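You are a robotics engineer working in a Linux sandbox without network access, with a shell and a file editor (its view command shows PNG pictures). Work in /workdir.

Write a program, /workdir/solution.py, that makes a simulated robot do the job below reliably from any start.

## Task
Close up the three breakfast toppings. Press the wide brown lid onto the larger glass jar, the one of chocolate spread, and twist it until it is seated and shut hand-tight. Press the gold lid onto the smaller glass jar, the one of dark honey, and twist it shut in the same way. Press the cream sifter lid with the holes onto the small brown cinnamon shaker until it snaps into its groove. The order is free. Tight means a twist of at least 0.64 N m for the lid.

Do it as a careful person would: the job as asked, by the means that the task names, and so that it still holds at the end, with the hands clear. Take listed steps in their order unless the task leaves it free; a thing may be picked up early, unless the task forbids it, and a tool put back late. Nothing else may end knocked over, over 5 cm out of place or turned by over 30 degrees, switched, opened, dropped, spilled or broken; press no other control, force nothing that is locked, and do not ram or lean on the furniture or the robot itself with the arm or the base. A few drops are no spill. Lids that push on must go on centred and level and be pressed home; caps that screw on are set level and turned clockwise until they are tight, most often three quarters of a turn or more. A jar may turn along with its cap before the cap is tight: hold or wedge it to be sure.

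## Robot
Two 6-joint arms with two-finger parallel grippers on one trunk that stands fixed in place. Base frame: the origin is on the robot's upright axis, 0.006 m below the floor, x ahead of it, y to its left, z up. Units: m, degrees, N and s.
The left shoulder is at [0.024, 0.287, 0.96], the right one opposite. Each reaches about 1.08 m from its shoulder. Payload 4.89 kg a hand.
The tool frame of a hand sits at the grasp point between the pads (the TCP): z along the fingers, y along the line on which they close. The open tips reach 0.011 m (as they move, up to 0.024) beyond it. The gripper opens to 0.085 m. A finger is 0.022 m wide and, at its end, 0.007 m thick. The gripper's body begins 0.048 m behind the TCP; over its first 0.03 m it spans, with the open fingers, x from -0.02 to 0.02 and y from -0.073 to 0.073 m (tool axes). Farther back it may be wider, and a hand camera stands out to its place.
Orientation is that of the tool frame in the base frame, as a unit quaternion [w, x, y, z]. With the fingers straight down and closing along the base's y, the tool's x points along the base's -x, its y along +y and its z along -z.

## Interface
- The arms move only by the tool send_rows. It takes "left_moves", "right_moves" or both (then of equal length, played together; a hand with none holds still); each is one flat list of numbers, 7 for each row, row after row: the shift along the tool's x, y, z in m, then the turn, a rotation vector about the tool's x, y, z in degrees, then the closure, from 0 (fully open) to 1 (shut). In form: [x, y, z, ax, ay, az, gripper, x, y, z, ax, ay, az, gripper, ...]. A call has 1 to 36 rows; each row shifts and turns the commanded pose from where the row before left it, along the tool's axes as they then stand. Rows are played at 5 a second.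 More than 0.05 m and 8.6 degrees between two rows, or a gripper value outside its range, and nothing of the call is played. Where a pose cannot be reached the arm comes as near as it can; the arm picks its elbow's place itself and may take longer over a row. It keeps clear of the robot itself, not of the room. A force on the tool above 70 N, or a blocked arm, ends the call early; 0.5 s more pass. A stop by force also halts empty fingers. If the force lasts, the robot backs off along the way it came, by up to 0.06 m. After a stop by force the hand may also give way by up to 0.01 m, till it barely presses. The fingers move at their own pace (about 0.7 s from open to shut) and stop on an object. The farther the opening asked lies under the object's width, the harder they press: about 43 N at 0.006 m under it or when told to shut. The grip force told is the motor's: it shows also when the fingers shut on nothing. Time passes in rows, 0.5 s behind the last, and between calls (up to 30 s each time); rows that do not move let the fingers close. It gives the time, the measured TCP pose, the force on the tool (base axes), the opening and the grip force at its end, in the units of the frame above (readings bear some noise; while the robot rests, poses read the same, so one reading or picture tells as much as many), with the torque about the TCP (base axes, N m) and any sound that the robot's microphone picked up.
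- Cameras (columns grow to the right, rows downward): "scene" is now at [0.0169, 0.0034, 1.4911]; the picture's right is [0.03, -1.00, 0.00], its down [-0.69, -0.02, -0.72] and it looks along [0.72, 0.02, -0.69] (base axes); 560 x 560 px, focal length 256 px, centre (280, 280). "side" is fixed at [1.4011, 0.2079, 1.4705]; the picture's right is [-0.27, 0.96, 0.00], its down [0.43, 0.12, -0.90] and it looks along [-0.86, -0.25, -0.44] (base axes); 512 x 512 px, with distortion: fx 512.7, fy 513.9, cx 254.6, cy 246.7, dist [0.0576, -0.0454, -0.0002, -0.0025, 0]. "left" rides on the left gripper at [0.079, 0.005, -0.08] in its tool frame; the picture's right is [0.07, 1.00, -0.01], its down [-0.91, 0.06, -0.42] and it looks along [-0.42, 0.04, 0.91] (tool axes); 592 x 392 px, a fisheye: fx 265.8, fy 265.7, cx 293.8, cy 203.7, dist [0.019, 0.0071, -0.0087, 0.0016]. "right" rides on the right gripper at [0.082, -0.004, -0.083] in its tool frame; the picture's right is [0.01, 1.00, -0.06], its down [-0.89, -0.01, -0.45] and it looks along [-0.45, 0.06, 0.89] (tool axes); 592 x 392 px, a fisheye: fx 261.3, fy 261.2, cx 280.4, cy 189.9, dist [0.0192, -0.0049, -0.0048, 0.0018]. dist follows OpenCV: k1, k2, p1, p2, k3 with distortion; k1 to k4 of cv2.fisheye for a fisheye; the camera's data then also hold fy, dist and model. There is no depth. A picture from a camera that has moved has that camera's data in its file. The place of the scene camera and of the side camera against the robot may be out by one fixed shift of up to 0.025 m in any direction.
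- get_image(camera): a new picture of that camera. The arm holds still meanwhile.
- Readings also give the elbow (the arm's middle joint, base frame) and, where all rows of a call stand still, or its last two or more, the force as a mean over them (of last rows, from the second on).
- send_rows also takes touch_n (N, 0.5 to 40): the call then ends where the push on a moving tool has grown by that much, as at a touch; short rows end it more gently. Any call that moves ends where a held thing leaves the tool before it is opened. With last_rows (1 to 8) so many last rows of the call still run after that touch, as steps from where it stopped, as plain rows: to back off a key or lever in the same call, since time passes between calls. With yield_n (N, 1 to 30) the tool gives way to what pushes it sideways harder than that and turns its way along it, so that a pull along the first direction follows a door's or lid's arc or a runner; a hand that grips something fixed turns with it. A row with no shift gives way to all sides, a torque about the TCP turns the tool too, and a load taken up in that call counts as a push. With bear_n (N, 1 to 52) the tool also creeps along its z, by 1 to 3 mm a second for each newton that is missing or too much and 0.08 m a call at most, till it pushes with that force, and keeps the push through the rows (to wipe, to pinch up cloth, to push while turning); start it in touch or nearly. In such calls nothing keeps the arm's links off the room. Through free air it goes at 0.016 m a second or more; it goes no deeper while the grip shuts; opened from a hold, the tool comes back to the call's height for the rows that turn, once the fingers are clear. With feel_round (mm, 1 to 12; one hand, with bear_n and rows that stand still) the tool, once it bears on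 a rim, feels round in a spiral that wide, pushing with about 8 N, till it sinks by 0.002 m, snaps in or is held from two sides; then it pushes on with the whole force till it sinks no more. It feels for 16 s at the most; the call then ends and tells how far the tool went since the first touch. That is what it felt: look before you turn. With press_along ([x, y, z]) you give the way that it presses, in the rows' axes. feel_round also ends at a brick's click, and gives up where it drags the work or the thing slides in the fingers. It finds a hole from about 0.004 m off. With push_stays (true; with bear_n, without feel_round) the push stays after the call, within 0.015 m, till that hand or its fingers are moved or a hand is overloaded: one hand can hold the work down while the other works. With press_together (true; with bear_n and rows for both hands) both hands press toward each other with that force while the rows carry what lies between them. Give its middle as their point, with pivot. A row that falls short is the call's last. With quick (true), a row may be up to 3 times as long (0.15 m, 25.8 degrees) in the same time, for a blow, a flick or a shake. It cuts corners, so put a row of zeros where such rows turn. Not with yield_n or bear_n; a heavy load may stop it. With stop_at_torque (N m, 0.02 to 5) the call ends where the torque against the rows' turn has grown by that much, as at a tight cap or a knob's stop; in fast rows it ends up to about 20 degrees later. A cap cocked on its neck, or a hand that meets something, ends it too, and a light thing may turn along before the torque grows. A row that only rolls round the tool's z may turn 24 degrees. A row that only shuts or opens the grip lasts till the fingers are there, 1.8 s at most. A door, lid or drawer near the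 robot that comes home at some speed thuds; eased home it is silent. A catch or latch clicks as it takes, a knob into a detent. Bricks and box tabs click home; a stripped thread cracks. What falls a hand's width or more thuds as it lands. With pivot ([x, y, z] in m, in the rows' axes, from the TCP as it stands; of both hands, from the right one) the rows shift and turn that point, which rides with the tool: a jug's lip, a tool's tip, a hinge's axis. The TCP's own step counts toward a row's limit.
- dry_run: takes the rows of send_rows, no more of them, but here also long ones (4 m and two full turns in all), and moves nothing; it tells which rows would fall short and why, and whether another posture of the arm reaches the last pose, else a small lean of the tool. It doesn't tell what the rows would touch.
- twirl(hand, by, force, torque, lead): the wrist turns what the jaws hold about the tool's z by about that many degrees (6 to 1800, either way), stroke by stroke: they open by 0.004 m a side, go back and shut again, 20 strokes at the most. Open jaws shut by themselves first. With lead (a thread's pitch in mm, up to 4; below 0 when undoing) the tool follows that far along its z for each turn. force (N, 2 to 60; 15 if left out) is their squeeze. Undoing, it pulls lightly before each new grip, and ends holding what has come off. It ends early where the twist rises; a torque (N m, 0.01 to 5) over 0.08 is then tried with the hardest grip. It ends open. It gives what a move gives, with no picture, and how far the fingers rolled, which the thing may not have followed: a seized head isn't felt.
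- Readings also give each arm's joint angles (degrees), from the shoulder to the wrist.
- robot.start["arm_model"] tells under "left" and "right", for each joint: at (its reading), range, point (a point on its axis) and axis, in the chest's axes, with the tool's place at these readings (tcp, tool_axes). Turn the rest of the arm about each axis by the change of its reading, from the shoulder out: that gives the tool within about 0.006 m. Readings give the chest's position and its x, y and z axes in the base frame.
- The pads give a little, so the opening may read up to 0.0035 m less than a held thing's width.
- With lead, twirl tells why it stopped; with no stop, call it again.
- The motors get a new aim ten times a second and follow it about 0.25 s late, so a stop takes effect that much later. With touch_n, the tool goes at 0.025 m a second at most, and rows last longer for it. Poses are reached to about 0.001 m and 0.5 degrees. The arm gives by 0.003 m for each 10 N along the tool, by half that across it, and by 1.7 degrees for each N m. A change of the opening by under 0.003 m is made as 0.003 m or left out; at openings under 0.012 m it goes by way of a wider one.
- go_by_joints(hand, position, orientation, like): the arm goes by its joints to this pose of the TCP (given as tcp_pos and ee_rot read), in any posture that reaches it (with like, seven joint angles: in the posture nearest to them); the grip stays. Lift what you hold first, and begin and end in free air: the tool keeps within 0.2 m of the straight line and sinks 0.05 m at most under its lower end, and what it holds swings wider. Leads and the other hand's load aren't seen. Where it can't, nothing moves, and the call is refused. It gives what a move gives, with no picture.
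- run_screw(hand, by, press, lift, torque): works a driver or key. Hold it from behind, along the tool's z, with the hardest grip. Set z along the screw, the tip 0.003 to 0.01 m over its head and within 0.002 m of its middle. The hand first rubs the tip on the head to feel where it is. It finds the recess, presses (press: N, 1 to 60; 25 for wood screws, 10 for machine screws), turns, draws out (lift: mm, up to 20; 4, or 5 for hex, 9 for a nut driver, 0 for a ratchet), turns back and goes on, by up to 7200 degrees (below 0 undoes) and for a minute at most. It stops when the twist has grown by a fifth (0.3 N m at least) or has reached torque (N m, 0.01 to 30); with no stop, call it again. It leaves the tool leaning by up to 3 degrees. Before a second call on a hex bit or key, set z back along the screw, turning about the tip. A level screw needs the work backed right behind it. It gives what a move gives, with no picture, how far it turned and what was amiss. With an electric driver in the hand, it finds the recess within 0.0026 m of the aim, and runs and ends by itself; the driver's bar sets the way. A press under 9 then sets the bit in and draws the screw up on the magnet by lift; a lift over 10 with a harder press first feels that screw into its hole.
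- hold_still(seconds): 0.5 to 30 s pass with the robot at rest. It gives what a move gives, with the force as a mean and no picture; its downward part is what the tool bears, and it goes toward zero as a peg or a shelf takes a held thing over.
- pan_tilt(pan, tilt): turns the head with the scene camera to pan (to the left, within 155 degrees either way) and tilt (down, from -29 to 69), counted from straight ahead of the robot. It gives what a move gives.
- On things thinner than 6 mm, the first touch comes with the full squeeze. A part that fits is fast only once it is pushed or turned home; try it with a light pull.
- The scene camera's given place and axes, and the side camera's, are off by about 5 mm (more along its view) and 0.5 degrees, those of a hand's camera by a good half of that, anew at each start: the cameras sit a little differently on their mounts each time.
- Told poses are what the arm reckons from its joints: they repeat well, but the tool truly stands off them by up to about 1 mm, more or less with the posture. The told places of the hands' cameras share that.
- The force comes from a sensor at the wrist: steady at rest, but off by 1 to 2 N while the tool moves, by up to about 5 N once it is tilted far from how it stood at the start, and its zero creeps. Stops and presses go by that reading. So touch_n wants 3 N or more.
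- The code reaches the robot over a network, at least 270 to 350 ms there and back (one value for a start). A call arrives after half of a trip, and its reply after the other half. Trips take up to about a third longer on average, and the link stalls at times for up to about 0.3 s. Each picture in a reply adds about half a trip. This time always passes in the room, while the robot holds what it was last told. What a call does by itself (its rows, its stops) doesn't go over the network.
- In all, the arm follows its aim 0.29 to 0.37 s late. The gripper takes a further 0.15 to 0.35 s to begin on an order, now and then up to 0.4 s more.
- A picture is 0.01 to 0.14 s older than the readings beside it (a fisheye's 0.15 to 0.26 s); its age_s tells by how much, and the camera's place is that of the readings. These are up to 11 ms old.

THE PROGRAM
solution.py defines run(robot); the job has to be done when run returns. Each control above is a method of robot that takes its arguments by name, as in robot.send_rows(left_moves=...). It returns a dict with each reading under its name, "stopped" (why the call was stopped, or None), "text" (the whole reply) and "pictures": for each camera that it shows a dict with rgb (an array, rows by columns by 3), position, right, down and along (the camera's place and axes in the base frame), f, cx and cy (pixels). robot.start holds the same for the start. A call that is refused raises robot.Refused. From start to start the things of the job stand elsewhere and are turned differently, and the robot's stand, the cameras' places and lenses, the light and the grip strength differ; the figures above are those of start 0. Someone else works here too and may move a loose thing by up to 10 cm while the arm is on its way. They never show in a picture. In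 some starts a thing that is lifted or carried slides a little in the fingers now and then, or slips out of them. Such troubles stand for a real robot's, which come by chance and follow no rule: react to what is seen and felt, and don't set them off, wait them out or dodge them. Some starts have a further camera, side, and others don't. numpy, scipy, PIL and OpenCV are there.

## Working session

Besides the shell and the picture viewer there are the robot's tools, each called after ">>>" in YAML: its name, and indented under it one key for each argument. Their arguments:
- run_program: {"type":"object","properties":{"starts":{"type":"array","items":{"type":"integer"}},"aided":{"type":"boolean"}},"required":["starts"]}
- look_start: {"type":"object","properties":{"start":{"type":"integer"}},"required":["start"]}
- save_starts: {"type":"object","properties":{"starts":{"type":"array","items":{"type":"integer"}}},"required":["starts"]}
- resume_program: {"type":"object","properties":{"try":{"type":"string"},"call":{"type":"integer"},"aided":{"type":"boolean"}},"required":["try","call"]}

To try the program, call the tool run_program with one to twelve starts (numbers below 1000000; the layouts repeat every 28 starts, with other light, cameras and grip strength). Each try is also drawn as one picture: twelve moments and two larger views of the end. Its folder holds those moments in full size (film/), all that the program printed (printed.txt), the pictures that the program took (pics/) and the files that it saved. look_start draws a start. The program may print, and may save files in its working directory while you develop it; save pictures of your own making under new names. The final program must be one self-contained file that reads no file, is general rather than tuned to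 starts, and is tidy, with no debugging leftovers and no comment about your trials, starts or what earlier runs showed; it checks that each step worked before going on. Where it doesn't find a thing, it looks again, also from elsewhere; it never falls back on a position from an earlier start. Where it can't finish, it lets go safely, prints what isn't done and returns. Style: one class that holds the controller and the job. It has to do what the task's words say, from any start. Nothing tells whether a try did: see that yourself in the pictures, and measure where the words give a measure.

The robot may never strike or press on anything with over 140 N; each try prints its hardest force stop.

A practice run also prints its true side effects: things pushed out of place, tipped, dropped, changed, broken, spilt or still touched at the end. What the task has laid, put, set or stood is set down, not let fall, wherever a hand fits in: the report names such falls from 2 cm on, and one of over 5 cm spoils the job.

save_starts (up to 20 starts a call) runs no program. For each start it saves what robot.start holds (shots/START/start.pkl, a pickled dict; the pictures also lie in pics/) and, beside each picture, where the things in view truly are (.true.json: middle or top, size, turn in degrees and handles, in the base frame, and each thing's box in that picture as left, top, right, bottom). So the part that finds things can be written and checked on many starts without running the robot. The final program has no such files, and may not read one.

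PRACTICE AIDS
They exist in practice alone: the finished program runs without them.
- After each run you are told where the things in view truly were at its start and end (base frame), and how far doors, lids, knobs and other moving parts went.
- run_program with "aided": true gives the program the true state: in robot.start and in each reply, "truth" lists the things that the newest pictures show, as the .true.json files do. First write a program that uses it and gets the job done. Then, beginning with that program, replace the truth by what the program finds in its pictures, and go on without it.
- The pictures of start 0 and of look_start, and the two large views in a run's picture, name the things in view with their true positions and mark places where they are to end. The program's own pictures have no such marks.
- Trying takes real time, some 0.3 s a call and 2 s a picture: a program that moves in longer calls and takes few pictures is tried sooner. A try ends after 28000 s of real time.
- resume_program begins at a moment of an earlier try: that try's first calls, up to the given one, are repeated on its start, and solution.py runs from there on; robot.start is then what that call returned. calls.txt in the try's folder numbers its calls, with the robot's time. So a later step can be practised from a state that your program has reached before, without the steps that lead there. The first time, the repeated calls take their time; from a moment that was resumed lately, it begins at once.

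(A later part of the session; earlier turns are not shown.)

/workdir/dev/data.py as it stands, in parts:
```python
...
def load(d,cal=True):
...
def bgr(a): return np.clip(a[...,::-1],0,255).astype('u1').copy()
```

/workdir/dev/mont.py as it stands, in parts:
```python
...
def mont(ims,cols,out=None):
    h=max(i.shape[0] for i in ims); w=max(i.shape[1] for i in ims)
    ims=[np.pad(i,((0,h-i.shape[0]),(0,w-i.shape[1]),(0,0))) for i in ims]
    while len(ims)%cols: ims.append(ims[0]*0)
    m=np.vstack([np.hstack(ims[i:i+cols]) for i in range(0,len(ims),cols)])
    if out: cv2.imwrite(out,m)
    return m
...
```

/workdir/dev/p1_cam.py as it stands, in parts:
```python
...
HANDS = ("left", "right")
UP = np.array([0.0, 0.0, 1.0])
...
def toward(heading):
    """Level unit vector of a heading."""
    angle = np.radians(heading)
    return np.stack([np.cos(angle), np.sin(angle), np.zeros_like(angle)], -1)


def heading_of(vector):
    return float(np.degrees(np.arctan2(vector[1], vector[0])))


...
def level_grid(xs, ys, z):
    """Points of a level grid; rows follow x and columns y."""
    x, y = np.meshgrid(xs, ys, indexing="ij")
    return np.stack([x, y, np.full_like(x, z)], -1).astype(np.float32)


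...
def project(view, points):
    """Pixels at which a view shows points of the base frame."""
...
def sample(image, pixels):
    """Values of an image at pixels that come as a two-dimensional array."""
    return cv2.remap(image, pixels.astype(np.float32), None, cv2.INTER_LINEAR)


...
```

View /workdir/start0/pics/000_scene.png

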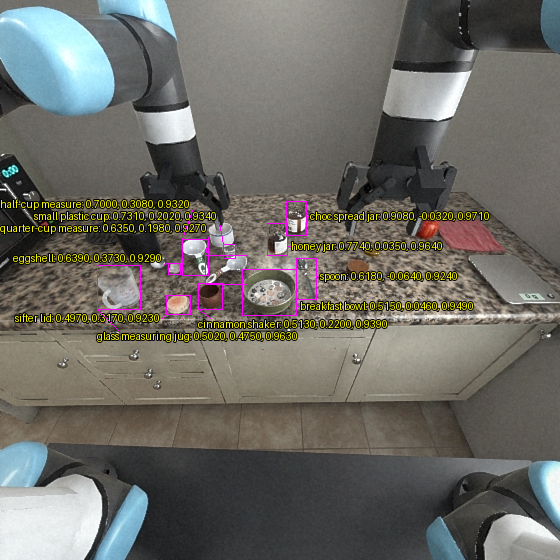

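```bash
cd /workdir && cat dev/mont.py dev/t2.py dev/t3.py dev/e2.py dev/e3.py dev/e4.py; cat dev/summ.py; python dev/summ.py | head -60
```

```text
import sys,cv2,numpy as np
def mont(ims,cols,out=None):
    h=max(i.shape[0] for i in ims); w=max(i.shape[1] for i in ims)
    ims=[np.pad(i,((0,h-i.shape[0]),(0,w-i.shape[1]),(0,0))) for i in ims]
    while len(ims)%cols: ims.append(ims[0]*0)
    m=np.vstack([np.hstack(ims[i:i+cols]) for i in range(0,len(ims),cols)])
    if out: cv2.imwrite(out,m)
    return m
if __name__=='__main__':
    out,cols,sc=sys.argv[1],int(sys.argv[2]),float(sys.argv[3])
    mont([cv2.resize(cv2.imread(f),None,fx=sc,fy=sc,interpolation=cv2.INTER_CUBIC if sc>1 else cv2.INTER_AREA) for f in sys.argv[4:]],cols,out)
from data import *
from p2_map import *
def show(H,T,k=3):
    im=cv2.applyColorMap((np.clip(H/0.16,0,1)*255).astype('u1'),cv2.COLORMAP_TURBO); im[H==0]=0
    im=cv2.resize(im,None,fx=k,fy=k,interpolation=cv2.INTER_NEAREST)
    for n,t in T.items():
        if 'drawer' in n or 'size' not in t: continue
        x,y,_=t['centre']; c=(int((y-MAP_Y[0])/MAP_CELL*k+k/2),int((x-MAP_X[0])/MAP_CELL*k+k/2))
        cv2.ellipse(im,c,(int(t['size'][0]/2/MAP_CELL*k),int(t['size'][1]/2/MAP_CELL*k)),90-t['yaw'],0,360,(255,255,255),1)
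    return im[::-1,::-1].copy()
if __name__=='__main__':
    ims=[]
    for d in sorted(glob.glob('../runs/006_*')):
        V,T,z=load(d); t=time.time()
        H=height_map([v for v in V if v.tag in('survey','start') and v.camera in HANDS],z); print(time.time()-t)
        ims.append(show(H,T))
    mont(ims,2,'../out/a.png')
from data import *
from p2_map import *
ims=[]
for d in sorted(glob.glob('../runs/00[67]_*')):
    V,T,z=load(d); t=time.time()
    M,c,cell=bare_counter([v for v in V if v.tag in('survey','start') and v.camera in HANDS],z)
    n=M.sum(0); im=cv2.applyColorMap((np.clip(n/8,0,1)*255).astype('u1'),cv2.COLORMAP_VIRIDIS); im[n==0]=0
    for nme,t in T.items():
        if 'drawer' in nme or 'size' not in t: continue
        x,y,_=t['centre']; cv2.ellipse(im,(int((y-c[1])/cell),int((x-c[0])/cell)),(int(t['size'][0]/2/cell),int(t['size'][1]/2/cell)),90-t['yaw'],0,360,(0,0,255),2)
    ims.append(cv2.resize(im[:620,80:-80][::-1,::-1],None,fx=.55,fy=.55,interpolation=cv2.INTER_AREA))
mont(ims,3,'../out/a.png')
def run(robot):
    s = Base(robot)
    s.move('left', [0.5,0.2,1.12], frame(0))
    T = {t['name']:t for t in s.pic('left')['truth']}
    lid, sh = T['sifter lid'], T['cinnamon shaker']; z0 = sh['foot_top_z'][0]
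    h='left'
    d = np.array(lid['centre'])-sh['centre']; yaw = np.degrees(np.arctan2(d[1],d[0]))
    x,y,_ = lid['centre']
    s.move(h,[x,y,z0+0.06],frame(yaw)); s.move(h,[x,y,z0+0.025],frame(yaw)); s.say(h)
    s.move(h,[x,y,z0+0.005],step=0.002,touch_n=4); s.say(h,'touch open z0=%.3f'%z0); s.extra()
    s.move(h,[x,y,z0+0.021],frame(yaw)); s.say(h); s.jaws(h,1,3); s.say(h,'grip'); s.pic(h)
    s.move(h,[x,y,z0+0.09]); s.say(h); s.pic(h)
    x,y,_ = sh['centre']
    s.move(h,[x,y,z0+0.09],frame(90)); s.move(h,[x,y,z0+0.073],frame(90)); s.say(h); s.pic(h)
    s.move(h,[x,y,z0+0.05],step=0.002,touch_n=4); s.say(h,'touch'); s.extra()
    for f in (10,20,30,40,52):
        s.jaws(h,1,6,bear_n=f); s.say(h,'bear %d'%f); s.extra()
    s.jaws(h,0,2); s.move(h,[x,y,z0+0.12]); s.say(h); print([t for t in s.pic(h)['truth'] if 'sift' in t['name'] or 'shaker' in t['name']])
    s.move(h,[0.45,0.3,1.25],frame(0))
    h='right'
    for name,size,H in (('choc spread jar',0.074,0.02),('honey jar',0.06,0.014)):
        s.move(h,[0.6,-0.3,1.16],frame(0)); tr = s.pic(h)['truth']
        lid=[t for t in tr if t['name']=='lid' and abs(t['size'][0]-size)<0.004][0]; jar=[t for t in tr if t['name']==name][0]
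        print(lid,jar)
        x,y,_ = lid['centre']; Y=0 if size>0.07 else 80
        s.move(h,[x,y,z0+0.16],frame(Y)); s.move(h,[x,y,z0+0.023],frame(Y)); s.jaws(h,1,3); s.say(h,'grip'); s.pic(h)
        s.move(h,[x,y,z0+0.16]); s.pic(h)
        x,y,_ = jar['centre']; zt=jar['foot_top_z'][1]
        s.move(h,[x,y,z0+0.16],frame(160)); s.move(h,[x,y,zt+0.028],frame(160)); s.say(h); s.pic(h)
        s.move(h,[x,y,zt],step=0.002,touch_n=4); s.say(h,'touch'); s.extra()
        s.jaws(h,1,5,bear_n=15); s.say(h,'bear'); s.extra()
        for k in range(2):
          for i in range(10):
            r=s.send(h,[[0,0,0,0,0,6,1]]*5,bear_n=15 if k==0 else 45,stop_at_torque=0.9); s.say(h,'turn %d'%(30*(i+1))); s.extra()
            if r['stopped']: break
          s.jaws(h,0,2); s.move(h,[x,y,zt+0.07]); print([t for t in s.pic(h)['truth'] if 'jar' in t['name'] or t['name']=='lid'])
          s.send(h,[[0,0,0,0,0,-15,0]]*(2*(i+1)))
          if k==0: s.move(h,[x,y,zt+0.023-H+0.005],frame(160)); s.jaws(h,1,3); s.say(h,'regrip')
        s.move(h,[x,y,z0+0.2],frame(80))
    s.pic('side'); s.save()
def run(robot):
    s = Base(robot)
    s.move('left', [0.45,0.05,1.25], frame(0))
    s.move('right', [0.40,-0.12,1.27], frame(90,45)); s.pic('right','geo')
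    s.move('left', [0.45,0.05,1.25], frame(90)); s.pic('right','geo')
    s.jaws('left',0.18,3); s.pic('right','geo'); s.jaws('left',0,3)
    s.move('left', [0.45,0.05,1.25], frame(0)); s.move('left', [0.45,0.05,1.25], frame(-90)); s.pic('right','geo')
    s.move('left', [0.5,0.2,1.12], frame(0))
    T = {t['name']:t for t in s.pic('left')['truth']}
    lid, sh = T['sifter lid'], T['cinnamon shaker']; z0 = sh['foot_top_z'][0]
    h='left'
    def tr(): print([(t['name'],t['centre'],t['tilt'],t['foot_top_z']) for t in s.pic(h)['truth'] if 'sift' in t['name'] or 'shaker' in t['name']])
    x,y,_ = sh['centre']
    s.move(h,[x-0.03,y+0.02,z0+0.16],frame(0,50)); s.move(h,[x-0.03,y+0.02,z0+0.07],frame(0,50)); s.pic(h); s.move(h,[x-0.03,y+0.02,z0+0.16],frame(0,50))
    d = np.array(lid['centre'])-sh['centre']; yaw = np.degrees(np.arctan2(d[1],d[0]))
    x,y,_ = lid['centre']
    s.move(h,[x,y,z0+0.16],frame(yaw)); s.move(h,[x,y,z0+0.025],frame(yaw)); s.say(h)
    s.jaws(h,0.1,3); s.say(h)
    s.move(h,[x,y,z0+0.005],step=0.001,touch_n=4); s.say(h,'touch z0=%.3f'%z0)
    s.move(h,[x,y,z0+0.022],frame(yaw)); s.say(h); s.jaws(h,0.23,3); s.say(h,'grip'); s.jaws(h,0.3,3); s.say(h,'grip'); s.jaws(h,0.4,3); s.say(h,'grip'); s.jaws(h,1,3); s.say(h,'grip'); s.pic(h)
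    s.move(h,[x,y,z0+0.09]); s.say(h); tr()
    s.move(h,[0.45,0.0,1.27],frame(90)); s.pic('right')
    x,y,_ = sh['centre']
    s.move(h,[x,y,z0+0.12],frame(90)); s.move(h,[x,y,z0+0.08],frame(90)); s.say(h); tr()
    s.move(h,[x,y,z0+0.05],step=0.002,touch_n=4); s.say(h,'touch'); tr()
    s.jaws(h,1,6,bear_n=20,feel_round=3); s.say(h,'feel'); s.extra(); tr()
    s.call('hold_still',seconds=1); s.say(h,'still')
    s.jaws(h,1,3); s.say(h,'rows')
    for f in (30,40,52):
        s.jaws(h,1,6,bear_n=f); s.say(h,'bear %d'%f); print(Rot.from_matrix(frame(90).T@s.rot(h)).as_rotvec(degrees=True))
    s.call('hold_still',seconds=1); s.say(h,'still')
    s.jaws(h,1,3); s.say(h,'rows')
    s.jaws(h,1,8,bear_n=2); s.say(h,'bear 2')
    s.jaws(h,0,2); s.say(h); s.move(h,[x,y,z0+0.12]); s.say(h); tr()
    s.move(h,[x-0.03,y+0.02,z0+0.16],frame(0,50)); s.move(h,[x-0.03,y+0.02,z0+0.08],frame(0,50)); s.pic(h)
    s.save()
def run(robot):
    s = Base(robot)
    s.call('go_by_joints', hand='left', position=[0.55,0.25,1.2], orientation=quat(frame(-40,17,True)), like=[6,4,0,87,-22,-58,-13])
    h='right'
    def tr(c='right'): print('    ',[(t['name'],t['centre'],t['yaw'],t['tilt']) for t in s.pic(c)['truth'] if 'jar' in t['name'] or t['name']=='lid'])
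    for name,size,H,W,Y in (('choc spread jar',0.074,0.02,(0.80,-0.17),0),('honey jar',0.06,0.014,(0.66,-0.2),60)):
        s.move(h,[0.65,-0.25,1.16],frame(0)); T = s.pic(h)['truth']
        lid=[t for t in T if t['name']=='lid' and abs(t['size'][0]-size)<0.004][0]; jar=[t for t in T if t['name']==name][0]
        z0,zt=jar['foot_top_z']; x,y,_=jar['centre']
        R=frame(20,60)
        s.move(h,[x,y,zt+0.07],R); s.pic(h); s.move(h,[x,y,zt+0.006],R,step=0.015); s.say(h); s.pic(h); s.jaws(h,1,2); s.say(h,'neck'); tr()
        s.move(h,[x,y,zt+0.016],R,step=0.005); s.say(h,'lift'); tr()
        if size<0.07: s.move(h,[x,y,zt+0.04],R,step=0.005);  s.move(h,[0.67,-0.05,zt+0.04],R,step=0.015); s.move(h,[*W,zt+0.04],R,step=0.015)
        s.move(h,[*W,zt+0.016],R,step=0.015); s.say(h,'carry'); tr()
        s.move(h,[*W,zt],R,step=0.0015,touch_n=4); s.say(h,'down'); s.jaws(h,0,2); s.move(h,[*W,z0+0.16],R); tr()
        x,y,_ = lid['centre']
        s.move(h,[x,y,z0+0.16],frame(Y)); s.move(h,[x,y,z0+0.023],frame(Y)); s.jaws(h,1,2); s.say(h,'grip')
        s.move(h,[x,y,z0+0.16])
        x,y=W
        s.move(h,[x+0.08,y,z0+0.15],frame(0)) if size<0.07 else s.move(h,[x,y-0.08,z0+0.15],frame(-90))
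        jar=[t for t in s.pic(h)['truth'] if t['name']==name][0]; x,y,_=jar['centre']
        s.path(h,[([x,y,z0+0.16],frame(30)),([x,y,z0+0.16],frame(170))]); s.move(h,[x,y,zt+0.028],frame(170)); s.say(h); s.pic(h)
        s.move(h,[x,y,zt],step=0.0015,touch_n=4); s.say(h,'touch')
        for i in range(5):
            r=s.send(h,[[0,0,0,0,0,10,1]]*6,bear_n=8,stop_at_torque=0.5); s.say(h,'turn %d'%(60*(i+1)))
        s.jaws(h,1,4,bear_n=1); s.jaws(h,0,2); s.say(h,'open'); tr()
        zg=zt+0.004-H+0.022
        A=-45; RL=frame(A,17,True); u=RL[:,2]; G=np.array([x,y,z0+0.052])-0.003*u
        s.path(h,[([x,y,zg+0.01],frame(-40)),([x,y,zg+0.01],frame(50)),([x,y,zg],frame(A+180+20))])
        s.path('left',[(G-0.07*u+[0,0,0.1]-0.06*u,RL),(G-0.07*u,RL)],step=0.025); s.say('left'); s.pic('left')
        s.move('left',G,RL,step=0.01); s.say('left','at jar'); s.pic('left'); s.jaws('left',1,2); s.say('left','hold'); tr('left'); s.pic('side'); s.pic('scene')
        for k in range(5):
            s.jaws(h,1,3); s.say(h,'regrip'); m0=s.last['right_moment'][2]
            for i in range(8):
                r=s.send(h,[[0,0,0,0,0,2.5,1]]*2,bear_n=5); s.say(h,'turn %d'%(5*(i+1))); print('        left',s.last['left_wrist_force'],s.last['left_moment'])
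                if s.last['right_moment'][2]>1.5: break
            done=s.last['right_moment'][2]>1.5
            tr()
            if done: s.send(h,[[0,0,0,0,0,-2.5,1]]*2); s.say(h,'unwind')
            s.jaws(h,0,2)
            if done: break
            s.move(h,[x,y,zg],frame(A+180+20))
        s.pic('left'); s.jaws('left',0,2); s.path('left',[(G-0.07*u,RL),(G-0.13*u+[0,0,0.1],RL),([0.55,0.25,1.2],RL)],step=0.025)
        s.move(h,[x,y,z0+0.2]); tr()
        s.move(h,[x,y,z0+0.2],frame(80))
    s.pic('side'); s.save()
import json,glob,pickle,sys,os
for s in sorted(int(x) for x in os.listdir('shots')):
    T={}
    for f in glob.glob(f'shots/{s}/pics/*.true.json'):
        for t in json.load(open(f))['things']: T[t['name']]=t
    d=pickle.load(open(f'shots/{s}/start.pkl','rb'))
    print(s,d['left_tcp_pos'],d['right_tcp_pos'],d['head pan, tilt'],list(d['pictures']))
    for n,t in sorted(T.items()):
        if any(k in n for k in('jar','lid','shaker')): print('   ',n,t['centre'],t['size'],t['foot_top_z'],t['tilt'],[ (k,t[k]) for k in t if k not in('name','centre','size','yaw','tilt','foot_top_z','box')])
    print('      others:',[(n,t['centre'][:2]) for n,t in T.items() if not any(k in n for k in('jar','lid','shaker'))])
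0 [0.4403, 0.1768, 1.2288] [0.358, -0.1502, 1.2745] [1.9, 43.7] ['scene', 'right', 'left', 'side']
    choc spread jar [0.908, -0.032, 0.971] [0.078, 0.078, 0.11] [0.916, 1.026] 0 []
    cinnamon shaker [0.513, 0.22, 0.939] [0.063, 0.062, 0.046] [0.916, 0.962] 0 []
    honey jar [0.774, 0.035, 0.964] [0.07, 0.07, 0.096] [0.916, 1.012] 0 []
    sifter lid [0.497, 0.317, 0.923] [0.068, 0.066, 0.015] [0.916, 0.931] 0 []
      others: [('breakfast bowl', [0.515, 0.046]), ('quarter-cup measure', [0.635, 0.198]), ('glass measuring jug', [0.502, 0.475]), ('eggshell', [0.639, 0.373]), ('small plastic cup', [0.731, 0.202]), ('half-cup measure', [0.7, 0.308]), ('spoon', [0.618, -0.064])]
1 [0.3797, 0.0795, 1.2731] [0.4891, -0.2737, 1.2476] [0.2, 34.6] ['scene', 'right', 'left', 'side']
    choc spread jar [0.705, -0.267, 0.969] [0.078, 0.078, 0.11] [0.914, 1.024] 0 []
    cinnamon shaker [0.504, 0.122, 0.937] [0.063, 0.062, 0.046] [0.914, 0.961] 0 []
    honey jar [0.815, -0.19, 0.962] [0.07, 0.07, 0.096] [0.914, 1.01] 0 []
    lid [0.678, -0.373, 0.921] [0.06, 0.059, 0.014] [0.914, 0.928] 0 []
    sifter lid [0.567, 0.208, 0.922] [0.068, 0.066, 0.015] [0.914, 0.929] 0 []
      others: [('spoon', [0.564, -0.19]), ('breakfast bowl', [0.571, -0.063])]
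2 [0.3683, 0.1232, 1.2793] [0.4262, -0.2082, 1.2409] [4.5, 34.8] ['scene', 'right', 'left', 'side']
    choc spread jar [0.742, -0.114, 0.965] [0.078, 0.078, 0.11] [0.91, 1.02] 0 []
    cinnamon shaker [0.475, 0.25, 0.933] [0.063, 0.062, 0.046] [0.91, 0.956] 0 []
    honey jar [0.851, -0.046, 0.958] [0.07, 0.07, 0.096] [0.91, 1.006] 0 []
    lid [0.633, -0.25, 0.92] [0.074, 0.073, 0.02] [0.91, 0.93] 0 []
      others: [('breakfast bowl', [0.521, 0.058]), ('spoon', [0.583, -0.085])]
3 [0.383, 0.0592, 1.2822] [0.48, -0.2896, 1.2574] [-7.1, 48.7] ['scene', 'right', 'left', 'side']
    choc spread jar [0.445, -0.241, 0.964] [0.078, 0.078, 0.11] [0.909, 1.019] 0 []
    cinnamon shaker [0.469, 0.183, 0.933] [0.063, 0.062, 0.046] [0.909, 0.956] 0 []
    honey jar [0.673, -0.241, 0.957] [0.07, 0.07, 0.096] [0.909, 1.005] 0 []
    lid [0.73, -0.342, 0.916] [0.06, 0.059, 0.014] [0.909, 0.923] 0 []
    sifter lid [0.518, 0.268, 0.917] [0.068, 0.066, 0.015] [0.909, 0.924] 0 []
      others: [('breakfast bowl', [0.468, 0.005]), ('spoon', [0.553, -0.081]), ('quarter-cup measure', [0.603, 0.106])]
4 [0.4557, 0.1308, 1.1906] [0.5154, -0.3414, 1.2403] [-6.1, 36.5] ['scene', 'right', 'left', 'side']
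    choc spread jar [0.699, -0.225, 0.966] [0.078, 0.078, 0.11] [0.911, 1.021] 0 []
    cinnamon shaker [0.466, 0.139, 0.934] [0.063, 0.062, 0.046] [0.911, 0.957] 0 []
    honey jar [0.844, -0.043, 0.959] [0.07, 0.07, 0.096] [0.911, 1.007] 0 []
    lid [0.677, -0.379, 0.918] [0.06, 0.059, 0.014] [0.911, 0.925] 0 []
    sifter lid [0.515, 0.257, 0.918] [0.068, 0.066, 0.015] [0.911, 0.926] 0 []
      others: [('breakfast bowl', [0.513, 0.011]), ('half-cup measure', [0.65, 0.185]), ('glass measuring jug', [0.548, 0.368]), ('spoon', [0.495, -0.17]), ('quarter-cup measure', [0.692, 0.03]), ('small plastic cup', [0.737, 0.088]), ('eggshell', [0.686, 0.334]), ('blue-rimmed ramekin', [0.786, 0.247])]
5 [0.4533, 0.1383, 1.2381] [0.518, -0.2925, 1.215] [4.9, 32.2] ['scene', 'right', 'left', 'side']
    choc spread jar [0.735, -0.177, 0.969] [0.078, 0.078, 0.11] [0.914, 1.024] 0 []
    cinnamon shaker [0.522, 0.203, 0.937] [0.063, 0.062, 0.046] [0.914, 0.96] 0 []
    honey jar [0.879, -0.248, 0.962] [0.07, 0.07, 0.096] [0.914, 1.01] 0 []
    lid [0.703, -0.322, 0.921] [0.06, 0.059, 0.014] [0.914, 0.928] 0 []
    sifter lid [0.53, 0.319, 0.921] [0.068, 0.066, 0.015] [0.914, 0.929] 0 []
      others: [('breakfast bowl', [0.534, 0.027]), ('spoon', [0.58, -0.089]), ('quarter-cup measure', [0.652, 0.085]), ('eggshell', [0.671, 0.321]), ('small plastic cup', [0.746, 0.123]), ('half-cup measure', [0.711, 0.221]), ('glass measuring jug', [0.593, 0.453])]
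6 [0.4279, 0.2042, 1.2459] [0.5472, -0.2892, 1.1918] [-0.2, 46.4] ['scene', 'right', 'left', 'side']
    choc spread jar [0.883, -0.107, 0.963] [0.078, 0.078, 0.11] [0.908, 1.018] 0 []
    cinnamon shaker [0.532, 0.163, 0.932] [0.063, 0.062, 0.046] [0.908, 0.955] 0 []
    honey jar [0.887, 0.072, 0.956] [0.07, 0.07, 0.096] [0.908, 1.004] 0 []
    lid [0.773, -0.359, 0.915] [0.06, 0.059, 0.014] [0.908, 0.922] 0 []
    sifter lid [0.609, 0.288, 0.916] [0.068, 0.066, 0.015] [0.908, 0.923] 0 []
      others: [('spoon', [0.541, -0.136]), ('glass measuring jug', [0.517, 0.382]), ('breakfast bowl', [0.518, 0.012]), ('quarter-cup measure', [0.667, 0.03]), ('eggshell', [0.696, 0.355]), ('half-cup measure', [0.714, 0.227])]
7 [0.5022, 0.2492, 1.2237] [0.5082, -0.2362, 1.2137] [3.2, 39.6] ['scene', 'right', 'left', 'side']
    canister lid [0.64, 0.557, 1.048] [0.122, 0.122, 0.045] [1.026, 1.071] 0 []
    choc spread jar [0.706, -0.104, 0.969] [0.078, 0.078, 0.11] [0.914, 1.024] 0 []
    cinnamon shaker [0.458, 0.211, 0.937] [0.063, 0.062, 0.046] [0.914, 0.96] 0 []
    honey jar [0.783, 0.161, 0.962] [0.07, 0.07, 0.096] [0.914, 1.01] 0 []
    lid [0.708, -0.263, 0.921] [0.06, 0.059, 0.014] [0.914, 0.928] 0 []
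    sifter lid [0.473, 0.308, 0.921] [0.068, 0.066, 0.015] [0.914, 0.929] 0 []
      others: [('eggshell', [0.599, 0.414]), ('spoon', [0.541, -0.124]), ('glass measuring jug', [0.461, 0.447]), ('half-cup measure', [0.636, 0.274]), ('quarter-cup measure', [0.582, 0.144]), ('small plastic cup', [0.697, 0.192]), ('breakfast bowl', [0.462, 0.026]), ('blue-rimmed ramekin', [0.783, 0.289])]
8 [0.4676, 0.3093, 1.2577] [0.381, -0.0734, 1.2421] [9.6, 35.8] ['scene', 'right', 'left', 'side']
    canister lid [0.611, 0.608, 1.043] [0.122, 0.122, 0.045] [1.021, 1.066] 0 []
    choc spread jar [0.8, -0.035, 0.964] [0.078, 0.078, 0.11] [0.909, 1.019] 0 []
    cinnamon shaker [0.44, 0.248, 0.932] [0.063, 0.062, 0.046] [0.909, 0.955] 0 []
    honey jar [0.755, 0.085, 0.957] [0.07, 0.07, 0.096] [0.909, 1.005] 0 []
```

```bash
cd /workdir/dev && cat > t4.py <<'E'
from data import *
d=sys.argv[1]
V,T,z=load(d)
mont([bgr(v.rgb) for v in V if v.tag not in('start','scene')],4,'../out/a.png')
im=cv2.imread('../out/a.png'); cv2.imwrite('../out/a.png',cv2.resize(im,None,fx=.8,fy=.8,interpolation=cv2.INTER_AREA))
for d in sorted(glob.glob('../runs/00[67]_*')):
    V,T,z=load(d); print(d[-7:],round(z,4),*[(n,T[n]['centre'][:2]) for n in('choc','honey','brown','gold','shaker','sifter')])
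E
python t4.py ../runs/006_start28
```

```text
start28 0.9158 ('choc', [0.908, -0.032]) ('honey', [0.774, 0.035]) ('brown', [0.661, -0.237]) ('gold', [0.764, -0.308]) ('shaker', [0.513, 0.22]) ('sifter', [0.497, 0.317])
start31 0.9092 ('choc', [0.445, -0.241]) ('honey', [0.673, -0.241]) ('brown', [0.559, -0.309]) ('gold', [0.73, -0.342]) ('shaker', [0.469, 0.183]) ('sifter', [0.518, 0.268])
start33 0.9138 ('choc', [0.735, -0.177]) ('honey', [0.879, -0.248]) ('brown', [0.561, -0.283]) ('gold', [0.703, -0.322]) ('shaker', [0.522, 0.203]) ('sifter', [0.53, 0.319])
start40 0.9138 ('choc', [0.858, -0.112]) ('honey', [0.867, 0.12]) ('brown', [0.568, -0.191]) ('gold', [0.703, -0.222]) ('shaker', [0.477, 0.273]) ('sifter', [0.482, 0.383])
start29 0.9142 ('choc', [0.705, -0.267]) ('honey', [0.815, -0.19]) ('brown', [0.597, -0.287]) ('gold', [0.678, -0.373]) ('shaker', [0.504, 0.122]) ('sifter', [0.567, 0.208])
start30 0.9098 ('choc', [0.742, -0.114]) ('honey', [0.851, -0.046]) ('brown', [0.633, -0.25]) ('gold', [0.781, -0.204]) ('shaker', [0.475, 0.25]) ('sifter', [0.575, 0.321])
start34 0.9082 ('choc', [0.883, -0.107]) ('honey', [0.887, 0.072]) ('brown', [0.563, -0.254]) ('gold', [0.773, -0.359]) ('shaker', [0.532, 0.163]) ('sifter', [0.609, 0.288])
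start35 0.9138 ('choc', [0.706, -0.104]) ('honey', [0.783, 0.161]) ('brown', [0.601, -0.264]) ('gold', [0.708, -0.263]) ('shaker', [0.458, 0.211]) ('sifter', [0.473, 0.308])
start36 0.9088 ('choc', [0.8, -0.035]) ('honey', [0.755, 0.085]) ('brown', [0.519, -0.149]) ('gold', [0.756, -0.167]) ('shaker', [0.44, 0.248]) ('sifter', [0.413, 0.369])
start37 0.9008 ('choc', [0.825, -0.147]) ('honey', [0.933, -0.069]) ('brown', [0.685, -0.266]) ('gold', [0.81, -0.318]) ('shaker', [0.49, 0.205]) ('sifter', [0.522, 0.335])
start39 0.9022 ('choc', [0.853, 0.052]) ('honey', [0.801, -0.054]) ('brown', [0.66, -0.195]) ('gold', [0.775, -0.179]) ('shaker', [0.427, 0.257]) ('sifter', [0.482, 0.36])
start46 0.9168 ('choc', [0.824, -0.179]) ('honey', [0.732, -0.316]) ('brown', [0.5, -0.298]) ('gold', [0.623, -0.421]) ('shaker', [0.477, 0.122]) ('sifter', [0.585, 0.161])
```

View /workdir/out/a.png

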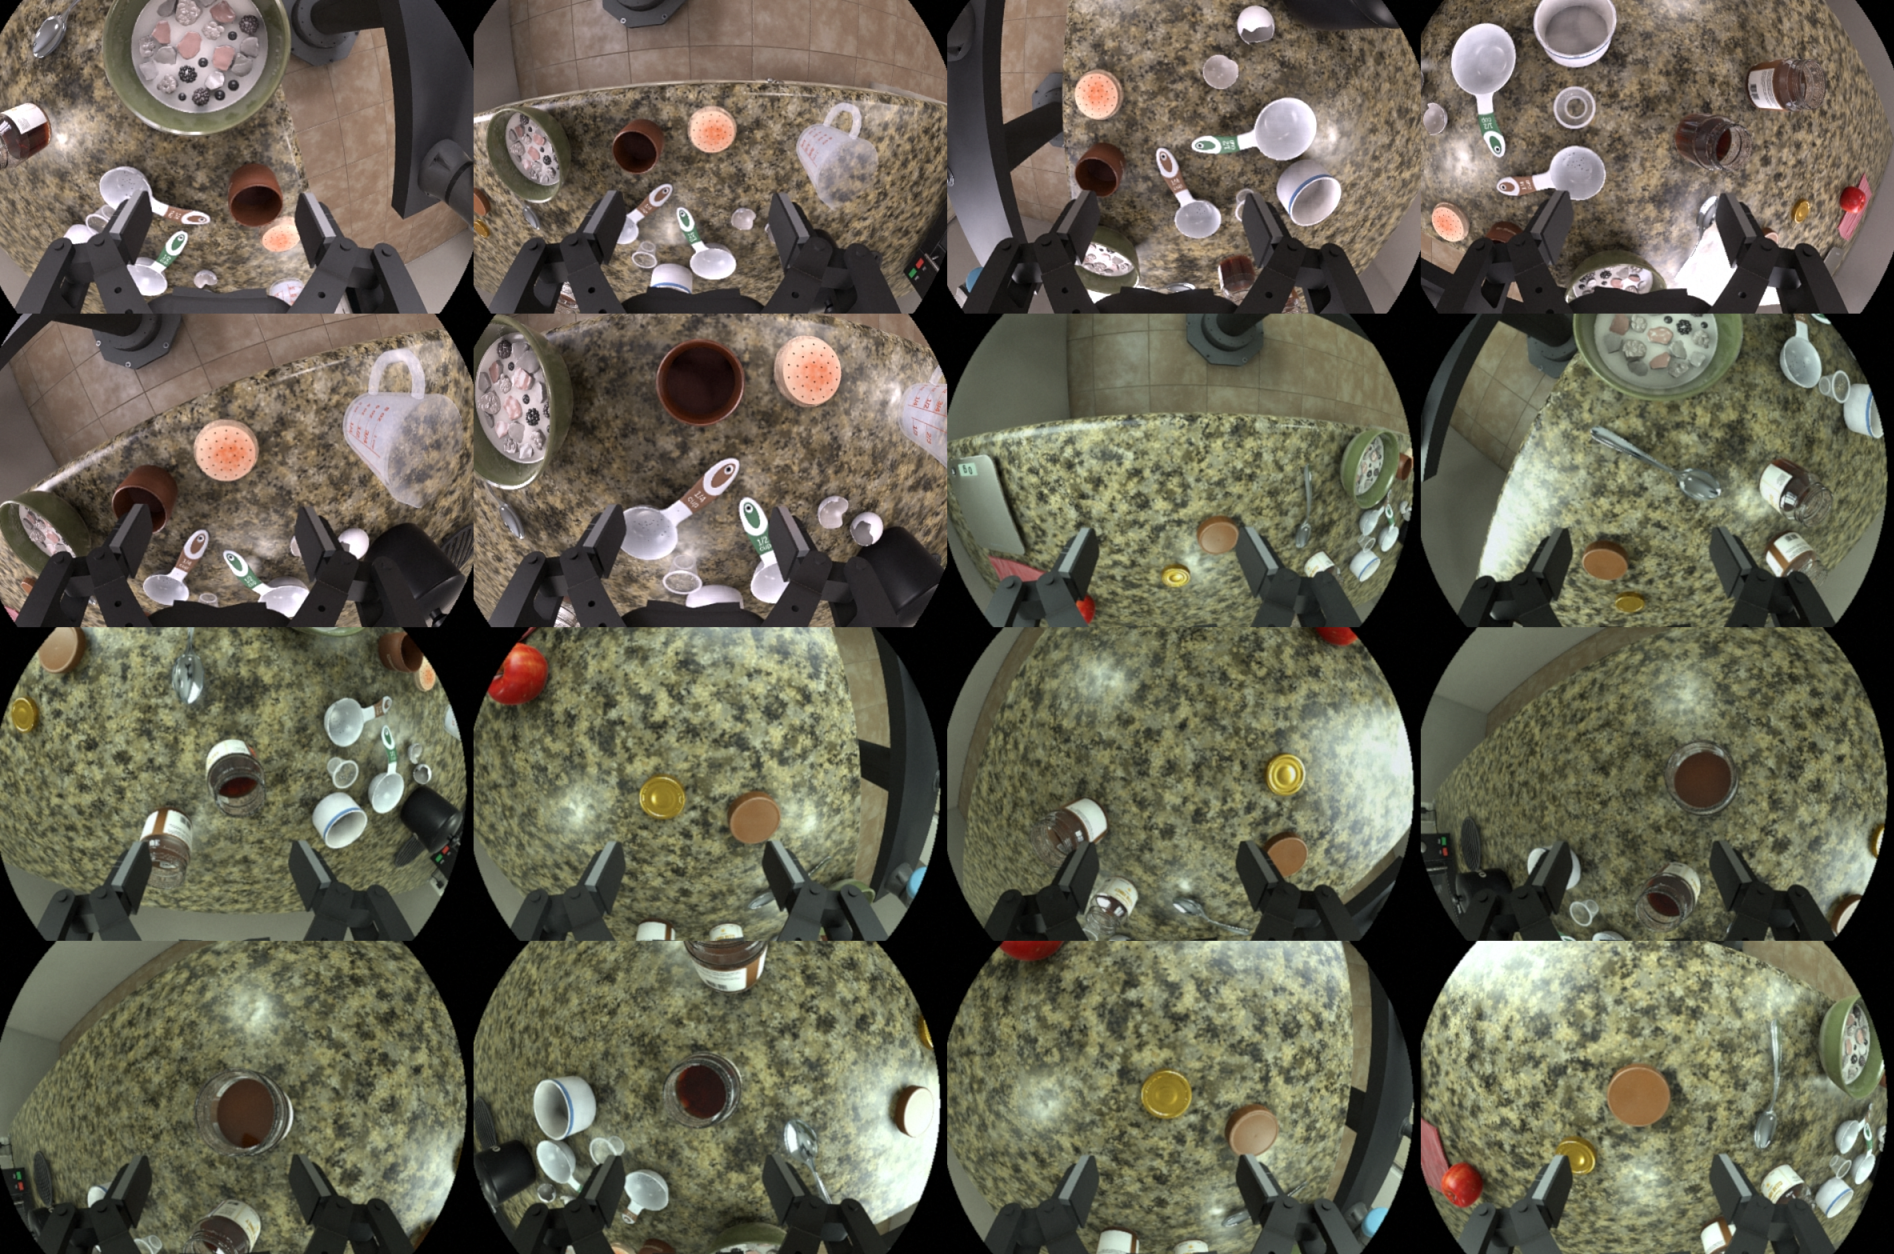

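```bash
cd /workdir/dev && cat > t5.py <<'E'
from data import *
ims=[]
H=dict(choc=.11,honey=.096,brown=.02,gold=.014,shaker=.046,sifter=.015)
TAG=dict(choc='choc spread jar',honey='honey jar')
D=[load(d) for d in sorted(glob.glob('../runs/00[67]_*'))]
for n in H:
  for V,T,z in D:
    v=[v for v in V if v.tag==TAG.get(n,n)][0]; x,y,_=v.truth.get(n,T[n])['centre']
    o=np.linspace(-.055,.055,160); g=level_grid(x+o,y+o,z+H[n])
    ims.append(bgr(sample(v.rgb,project(v,g))))
mont(ims,12,'../out/a.png')
E
python t5.py
```

```text
(no output)
```

View /workdir/out/a.png

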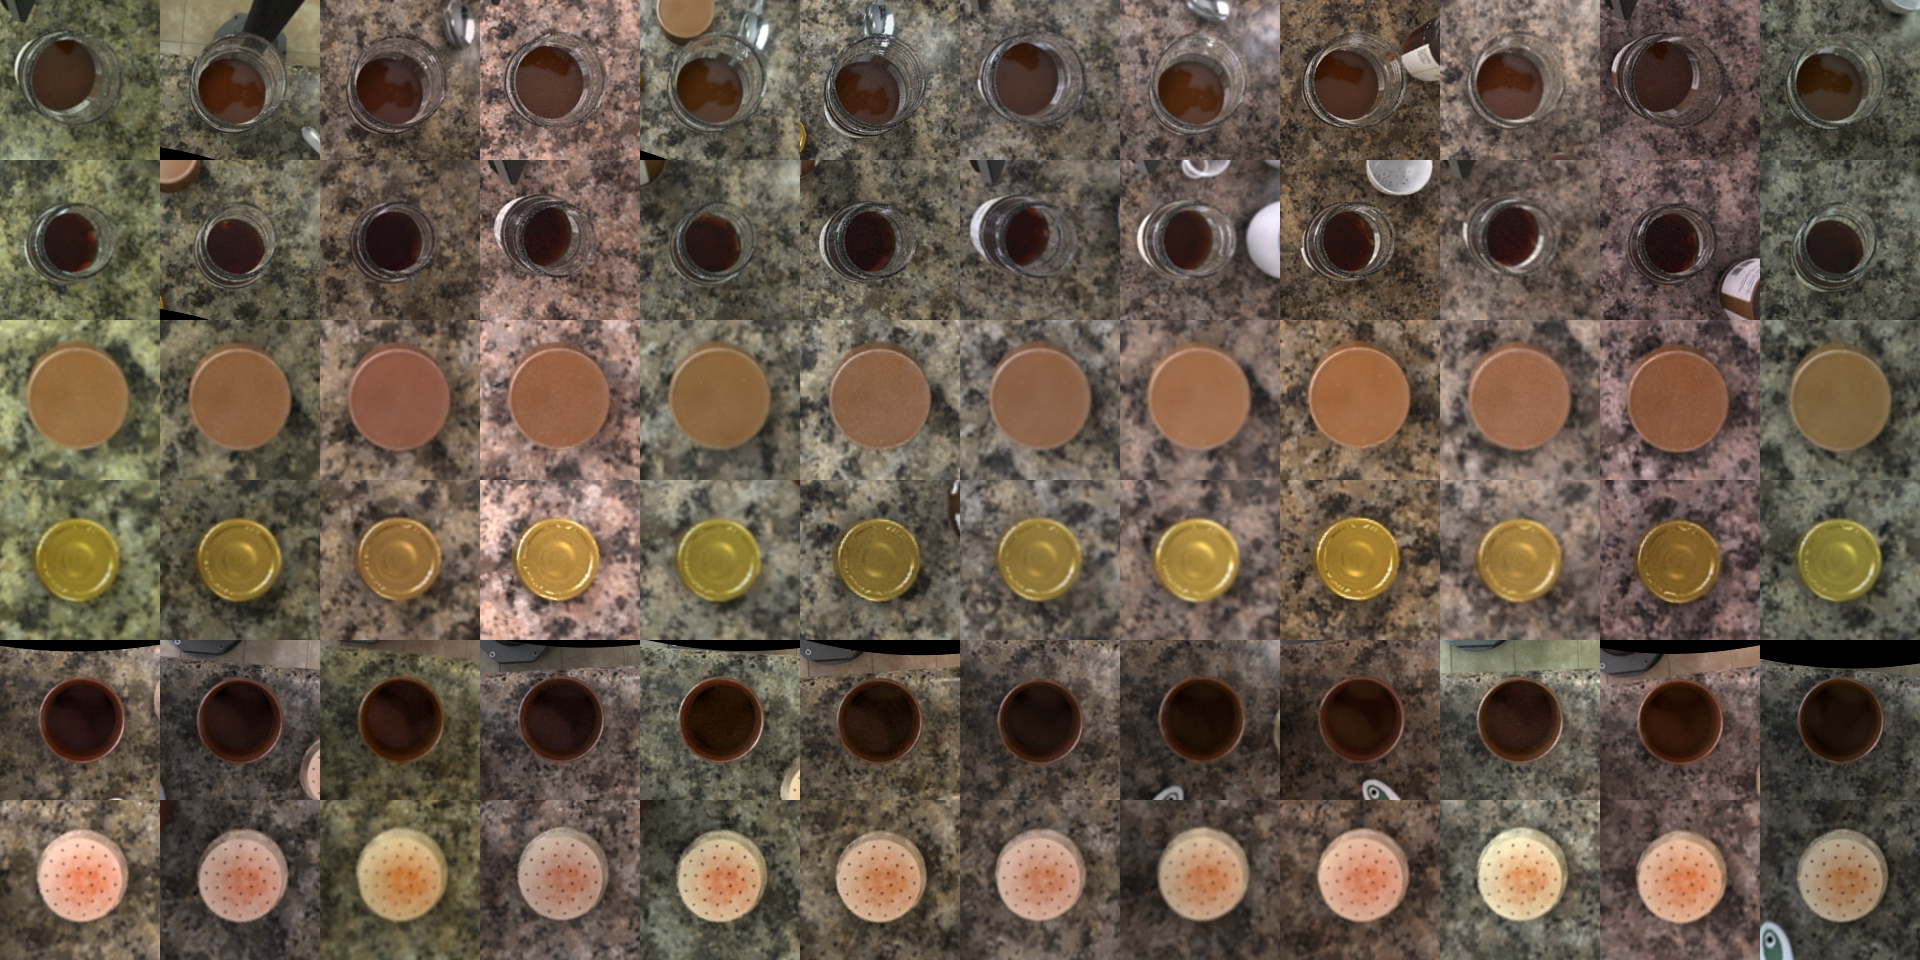

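```bash
cd /workdir/dev && cat > t6.py <<'E'
from data import *
D=[load(d) for d in sorted(glob.glob('../runs/00[67]_*'))]
# side views of jars: unwrap on vertical plane facing camera
ims=[]
for n in('choc','honey'):
  for V,T,z in D:
    x,y,_=T[n]['centre']; c=np.array([x,y,z])
    best=None
    for v in V:
        if v.camera not in HANDS or v.tag=='start': continue
        d=c-v.position; hd=np.hypot(*d[:2])
        ok=sample(v.seen,project(v,(c+np.outer([0,.05,.11],UP))[None])).min()
        if ok>.9 and hd>0.16 and (best is None or np.linalg.norm(d)<best[0]): best=(np.linalg.norm(d),v)
    v=best[1]; d=c-v.position; t=toward(heading_of(d)-90)
    g=c+np.linspace(.15,-.04,285)[:,None,None]*UP+np.linspace(-.053,.053,160)[None,:,None]*t
    ims.append(bgr(sample(v.rgb,project(v,g))))
mont(ims,12,'../out/a.png')
for V,T,z in D[:4]:
    for v in V:
        if v.camera not in HANDS: continue
        g=level_grid(np.arange(.47,.95,.005),np.arange(-.5,.45,.005),z); p=project(v,g); ok=(sample(v.seen,p)>.9)&(np.linalg.norm(g-v.position,axis=-1)<(v.position[2]-z)*1.6)
        print(v.camera[0],np.median(sample(v.rgb,p)[ok],0).round(),end=' ')
    print()
E
python t6.py
```

```text
Traceback (most recent call last):
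  File "/workdir/dev/t6.py", line 14, in <module>
    v=best[1]; d=c-v.position; t=toward(heading_of(d)-90)
      ~~~~^^^
TypeError: 'NoneType' object is not subscriptable
```

View /workdir/out/a.png

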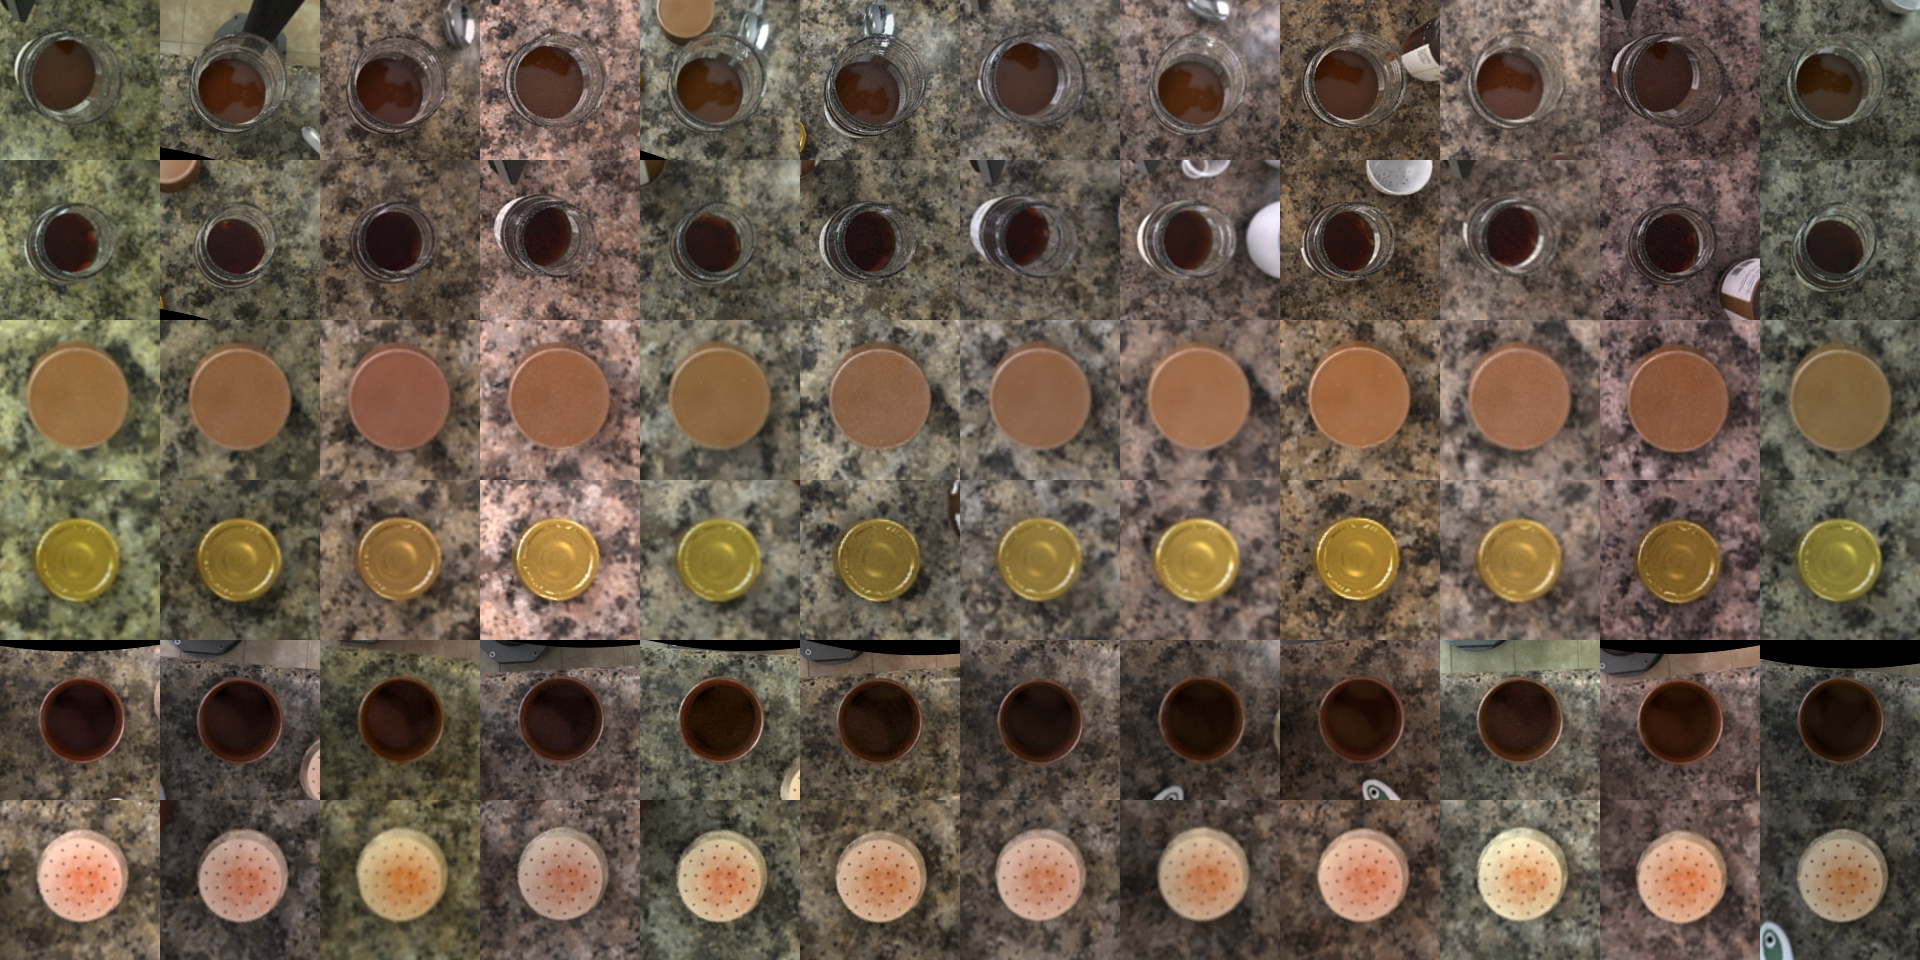

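```bash
cd /workdir/dev && sed -i 's/    v=best\[1\]; d=c/    if best is None: ims.append(ims[0]*0); continue\n    v=best[1]; d=c/; s/hd>0.16/hd>0.13/' t6.py && python t6.py
```

```text
r [131. 133. 101.] l [146. 130. 111.] l [125. 112.  96.] l [111.  98.  83.] l [126. 112.  96.] l [126. 112.  98.] l [106.  93.  78.] l [118. 104.  88.] r [131. 131.  97.] r [120. 120.  91.] r [111. 112.  83.] r [131. 130.  97.] r [123. 125.  93.] r [96. 97. 71.] r [101. 102.  76.] r [116. 118.  88.] r [129. 129.  96.] r [139. 139. 105.] 
r [99. 94. 76.] l [102.  92.  85.] l [91. 83. 78.] l [88. 79. 74.] l [93. 85. 80.] l [92. 84. 78.] l [75. 69. 64.] l [80. 73. 68.] r [96. 91. 71.] r [102.  98.  80.] r [90. 85. 69.] r [97. 92. 73.] r [96. 91. 75.] r [90. 85. 69.] r [79. 76. 62.] r [105. 100.  82.] r [93. 88. 70.] r [101.  94.  74.] 
r [120. 103.  88.] l [115. 109.  82.] l [100.  95.  72.] l [93. 87. 64.] l [88. 83. 61.] l [104.  98.  74.] l [92. 86. 64.] l [91. 86. 64.] r [117.  98.  84.] r [104.  90.  78.] r [107.  92.  79.] r [125. 104.  89.] r [112.  97.  84.] r [101.  86.  74.] r [115.  99.  86.] r [105.  90.  78.] r [124. 104.  89.] r [123. 103.  89.] 
r [143. 120. 111.] l [126. 111. 103.] l [120. 112. 101.] l [113. 100.  92.] l [118. 105.  98.] l [124. 110. 104.] l [87. 76. 71.] l [101.  89.  82.] r [169. 140. 131.] r [163. 136. 126.] r [152. 126. 116.] r [163. 134. 125.] r [160. 135. 127.] r [120.  98.  91.] r [157. 130. 121.] r [123.  99.  91.] r [181. 148. 138.] r [155. 129. 119.] 
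```

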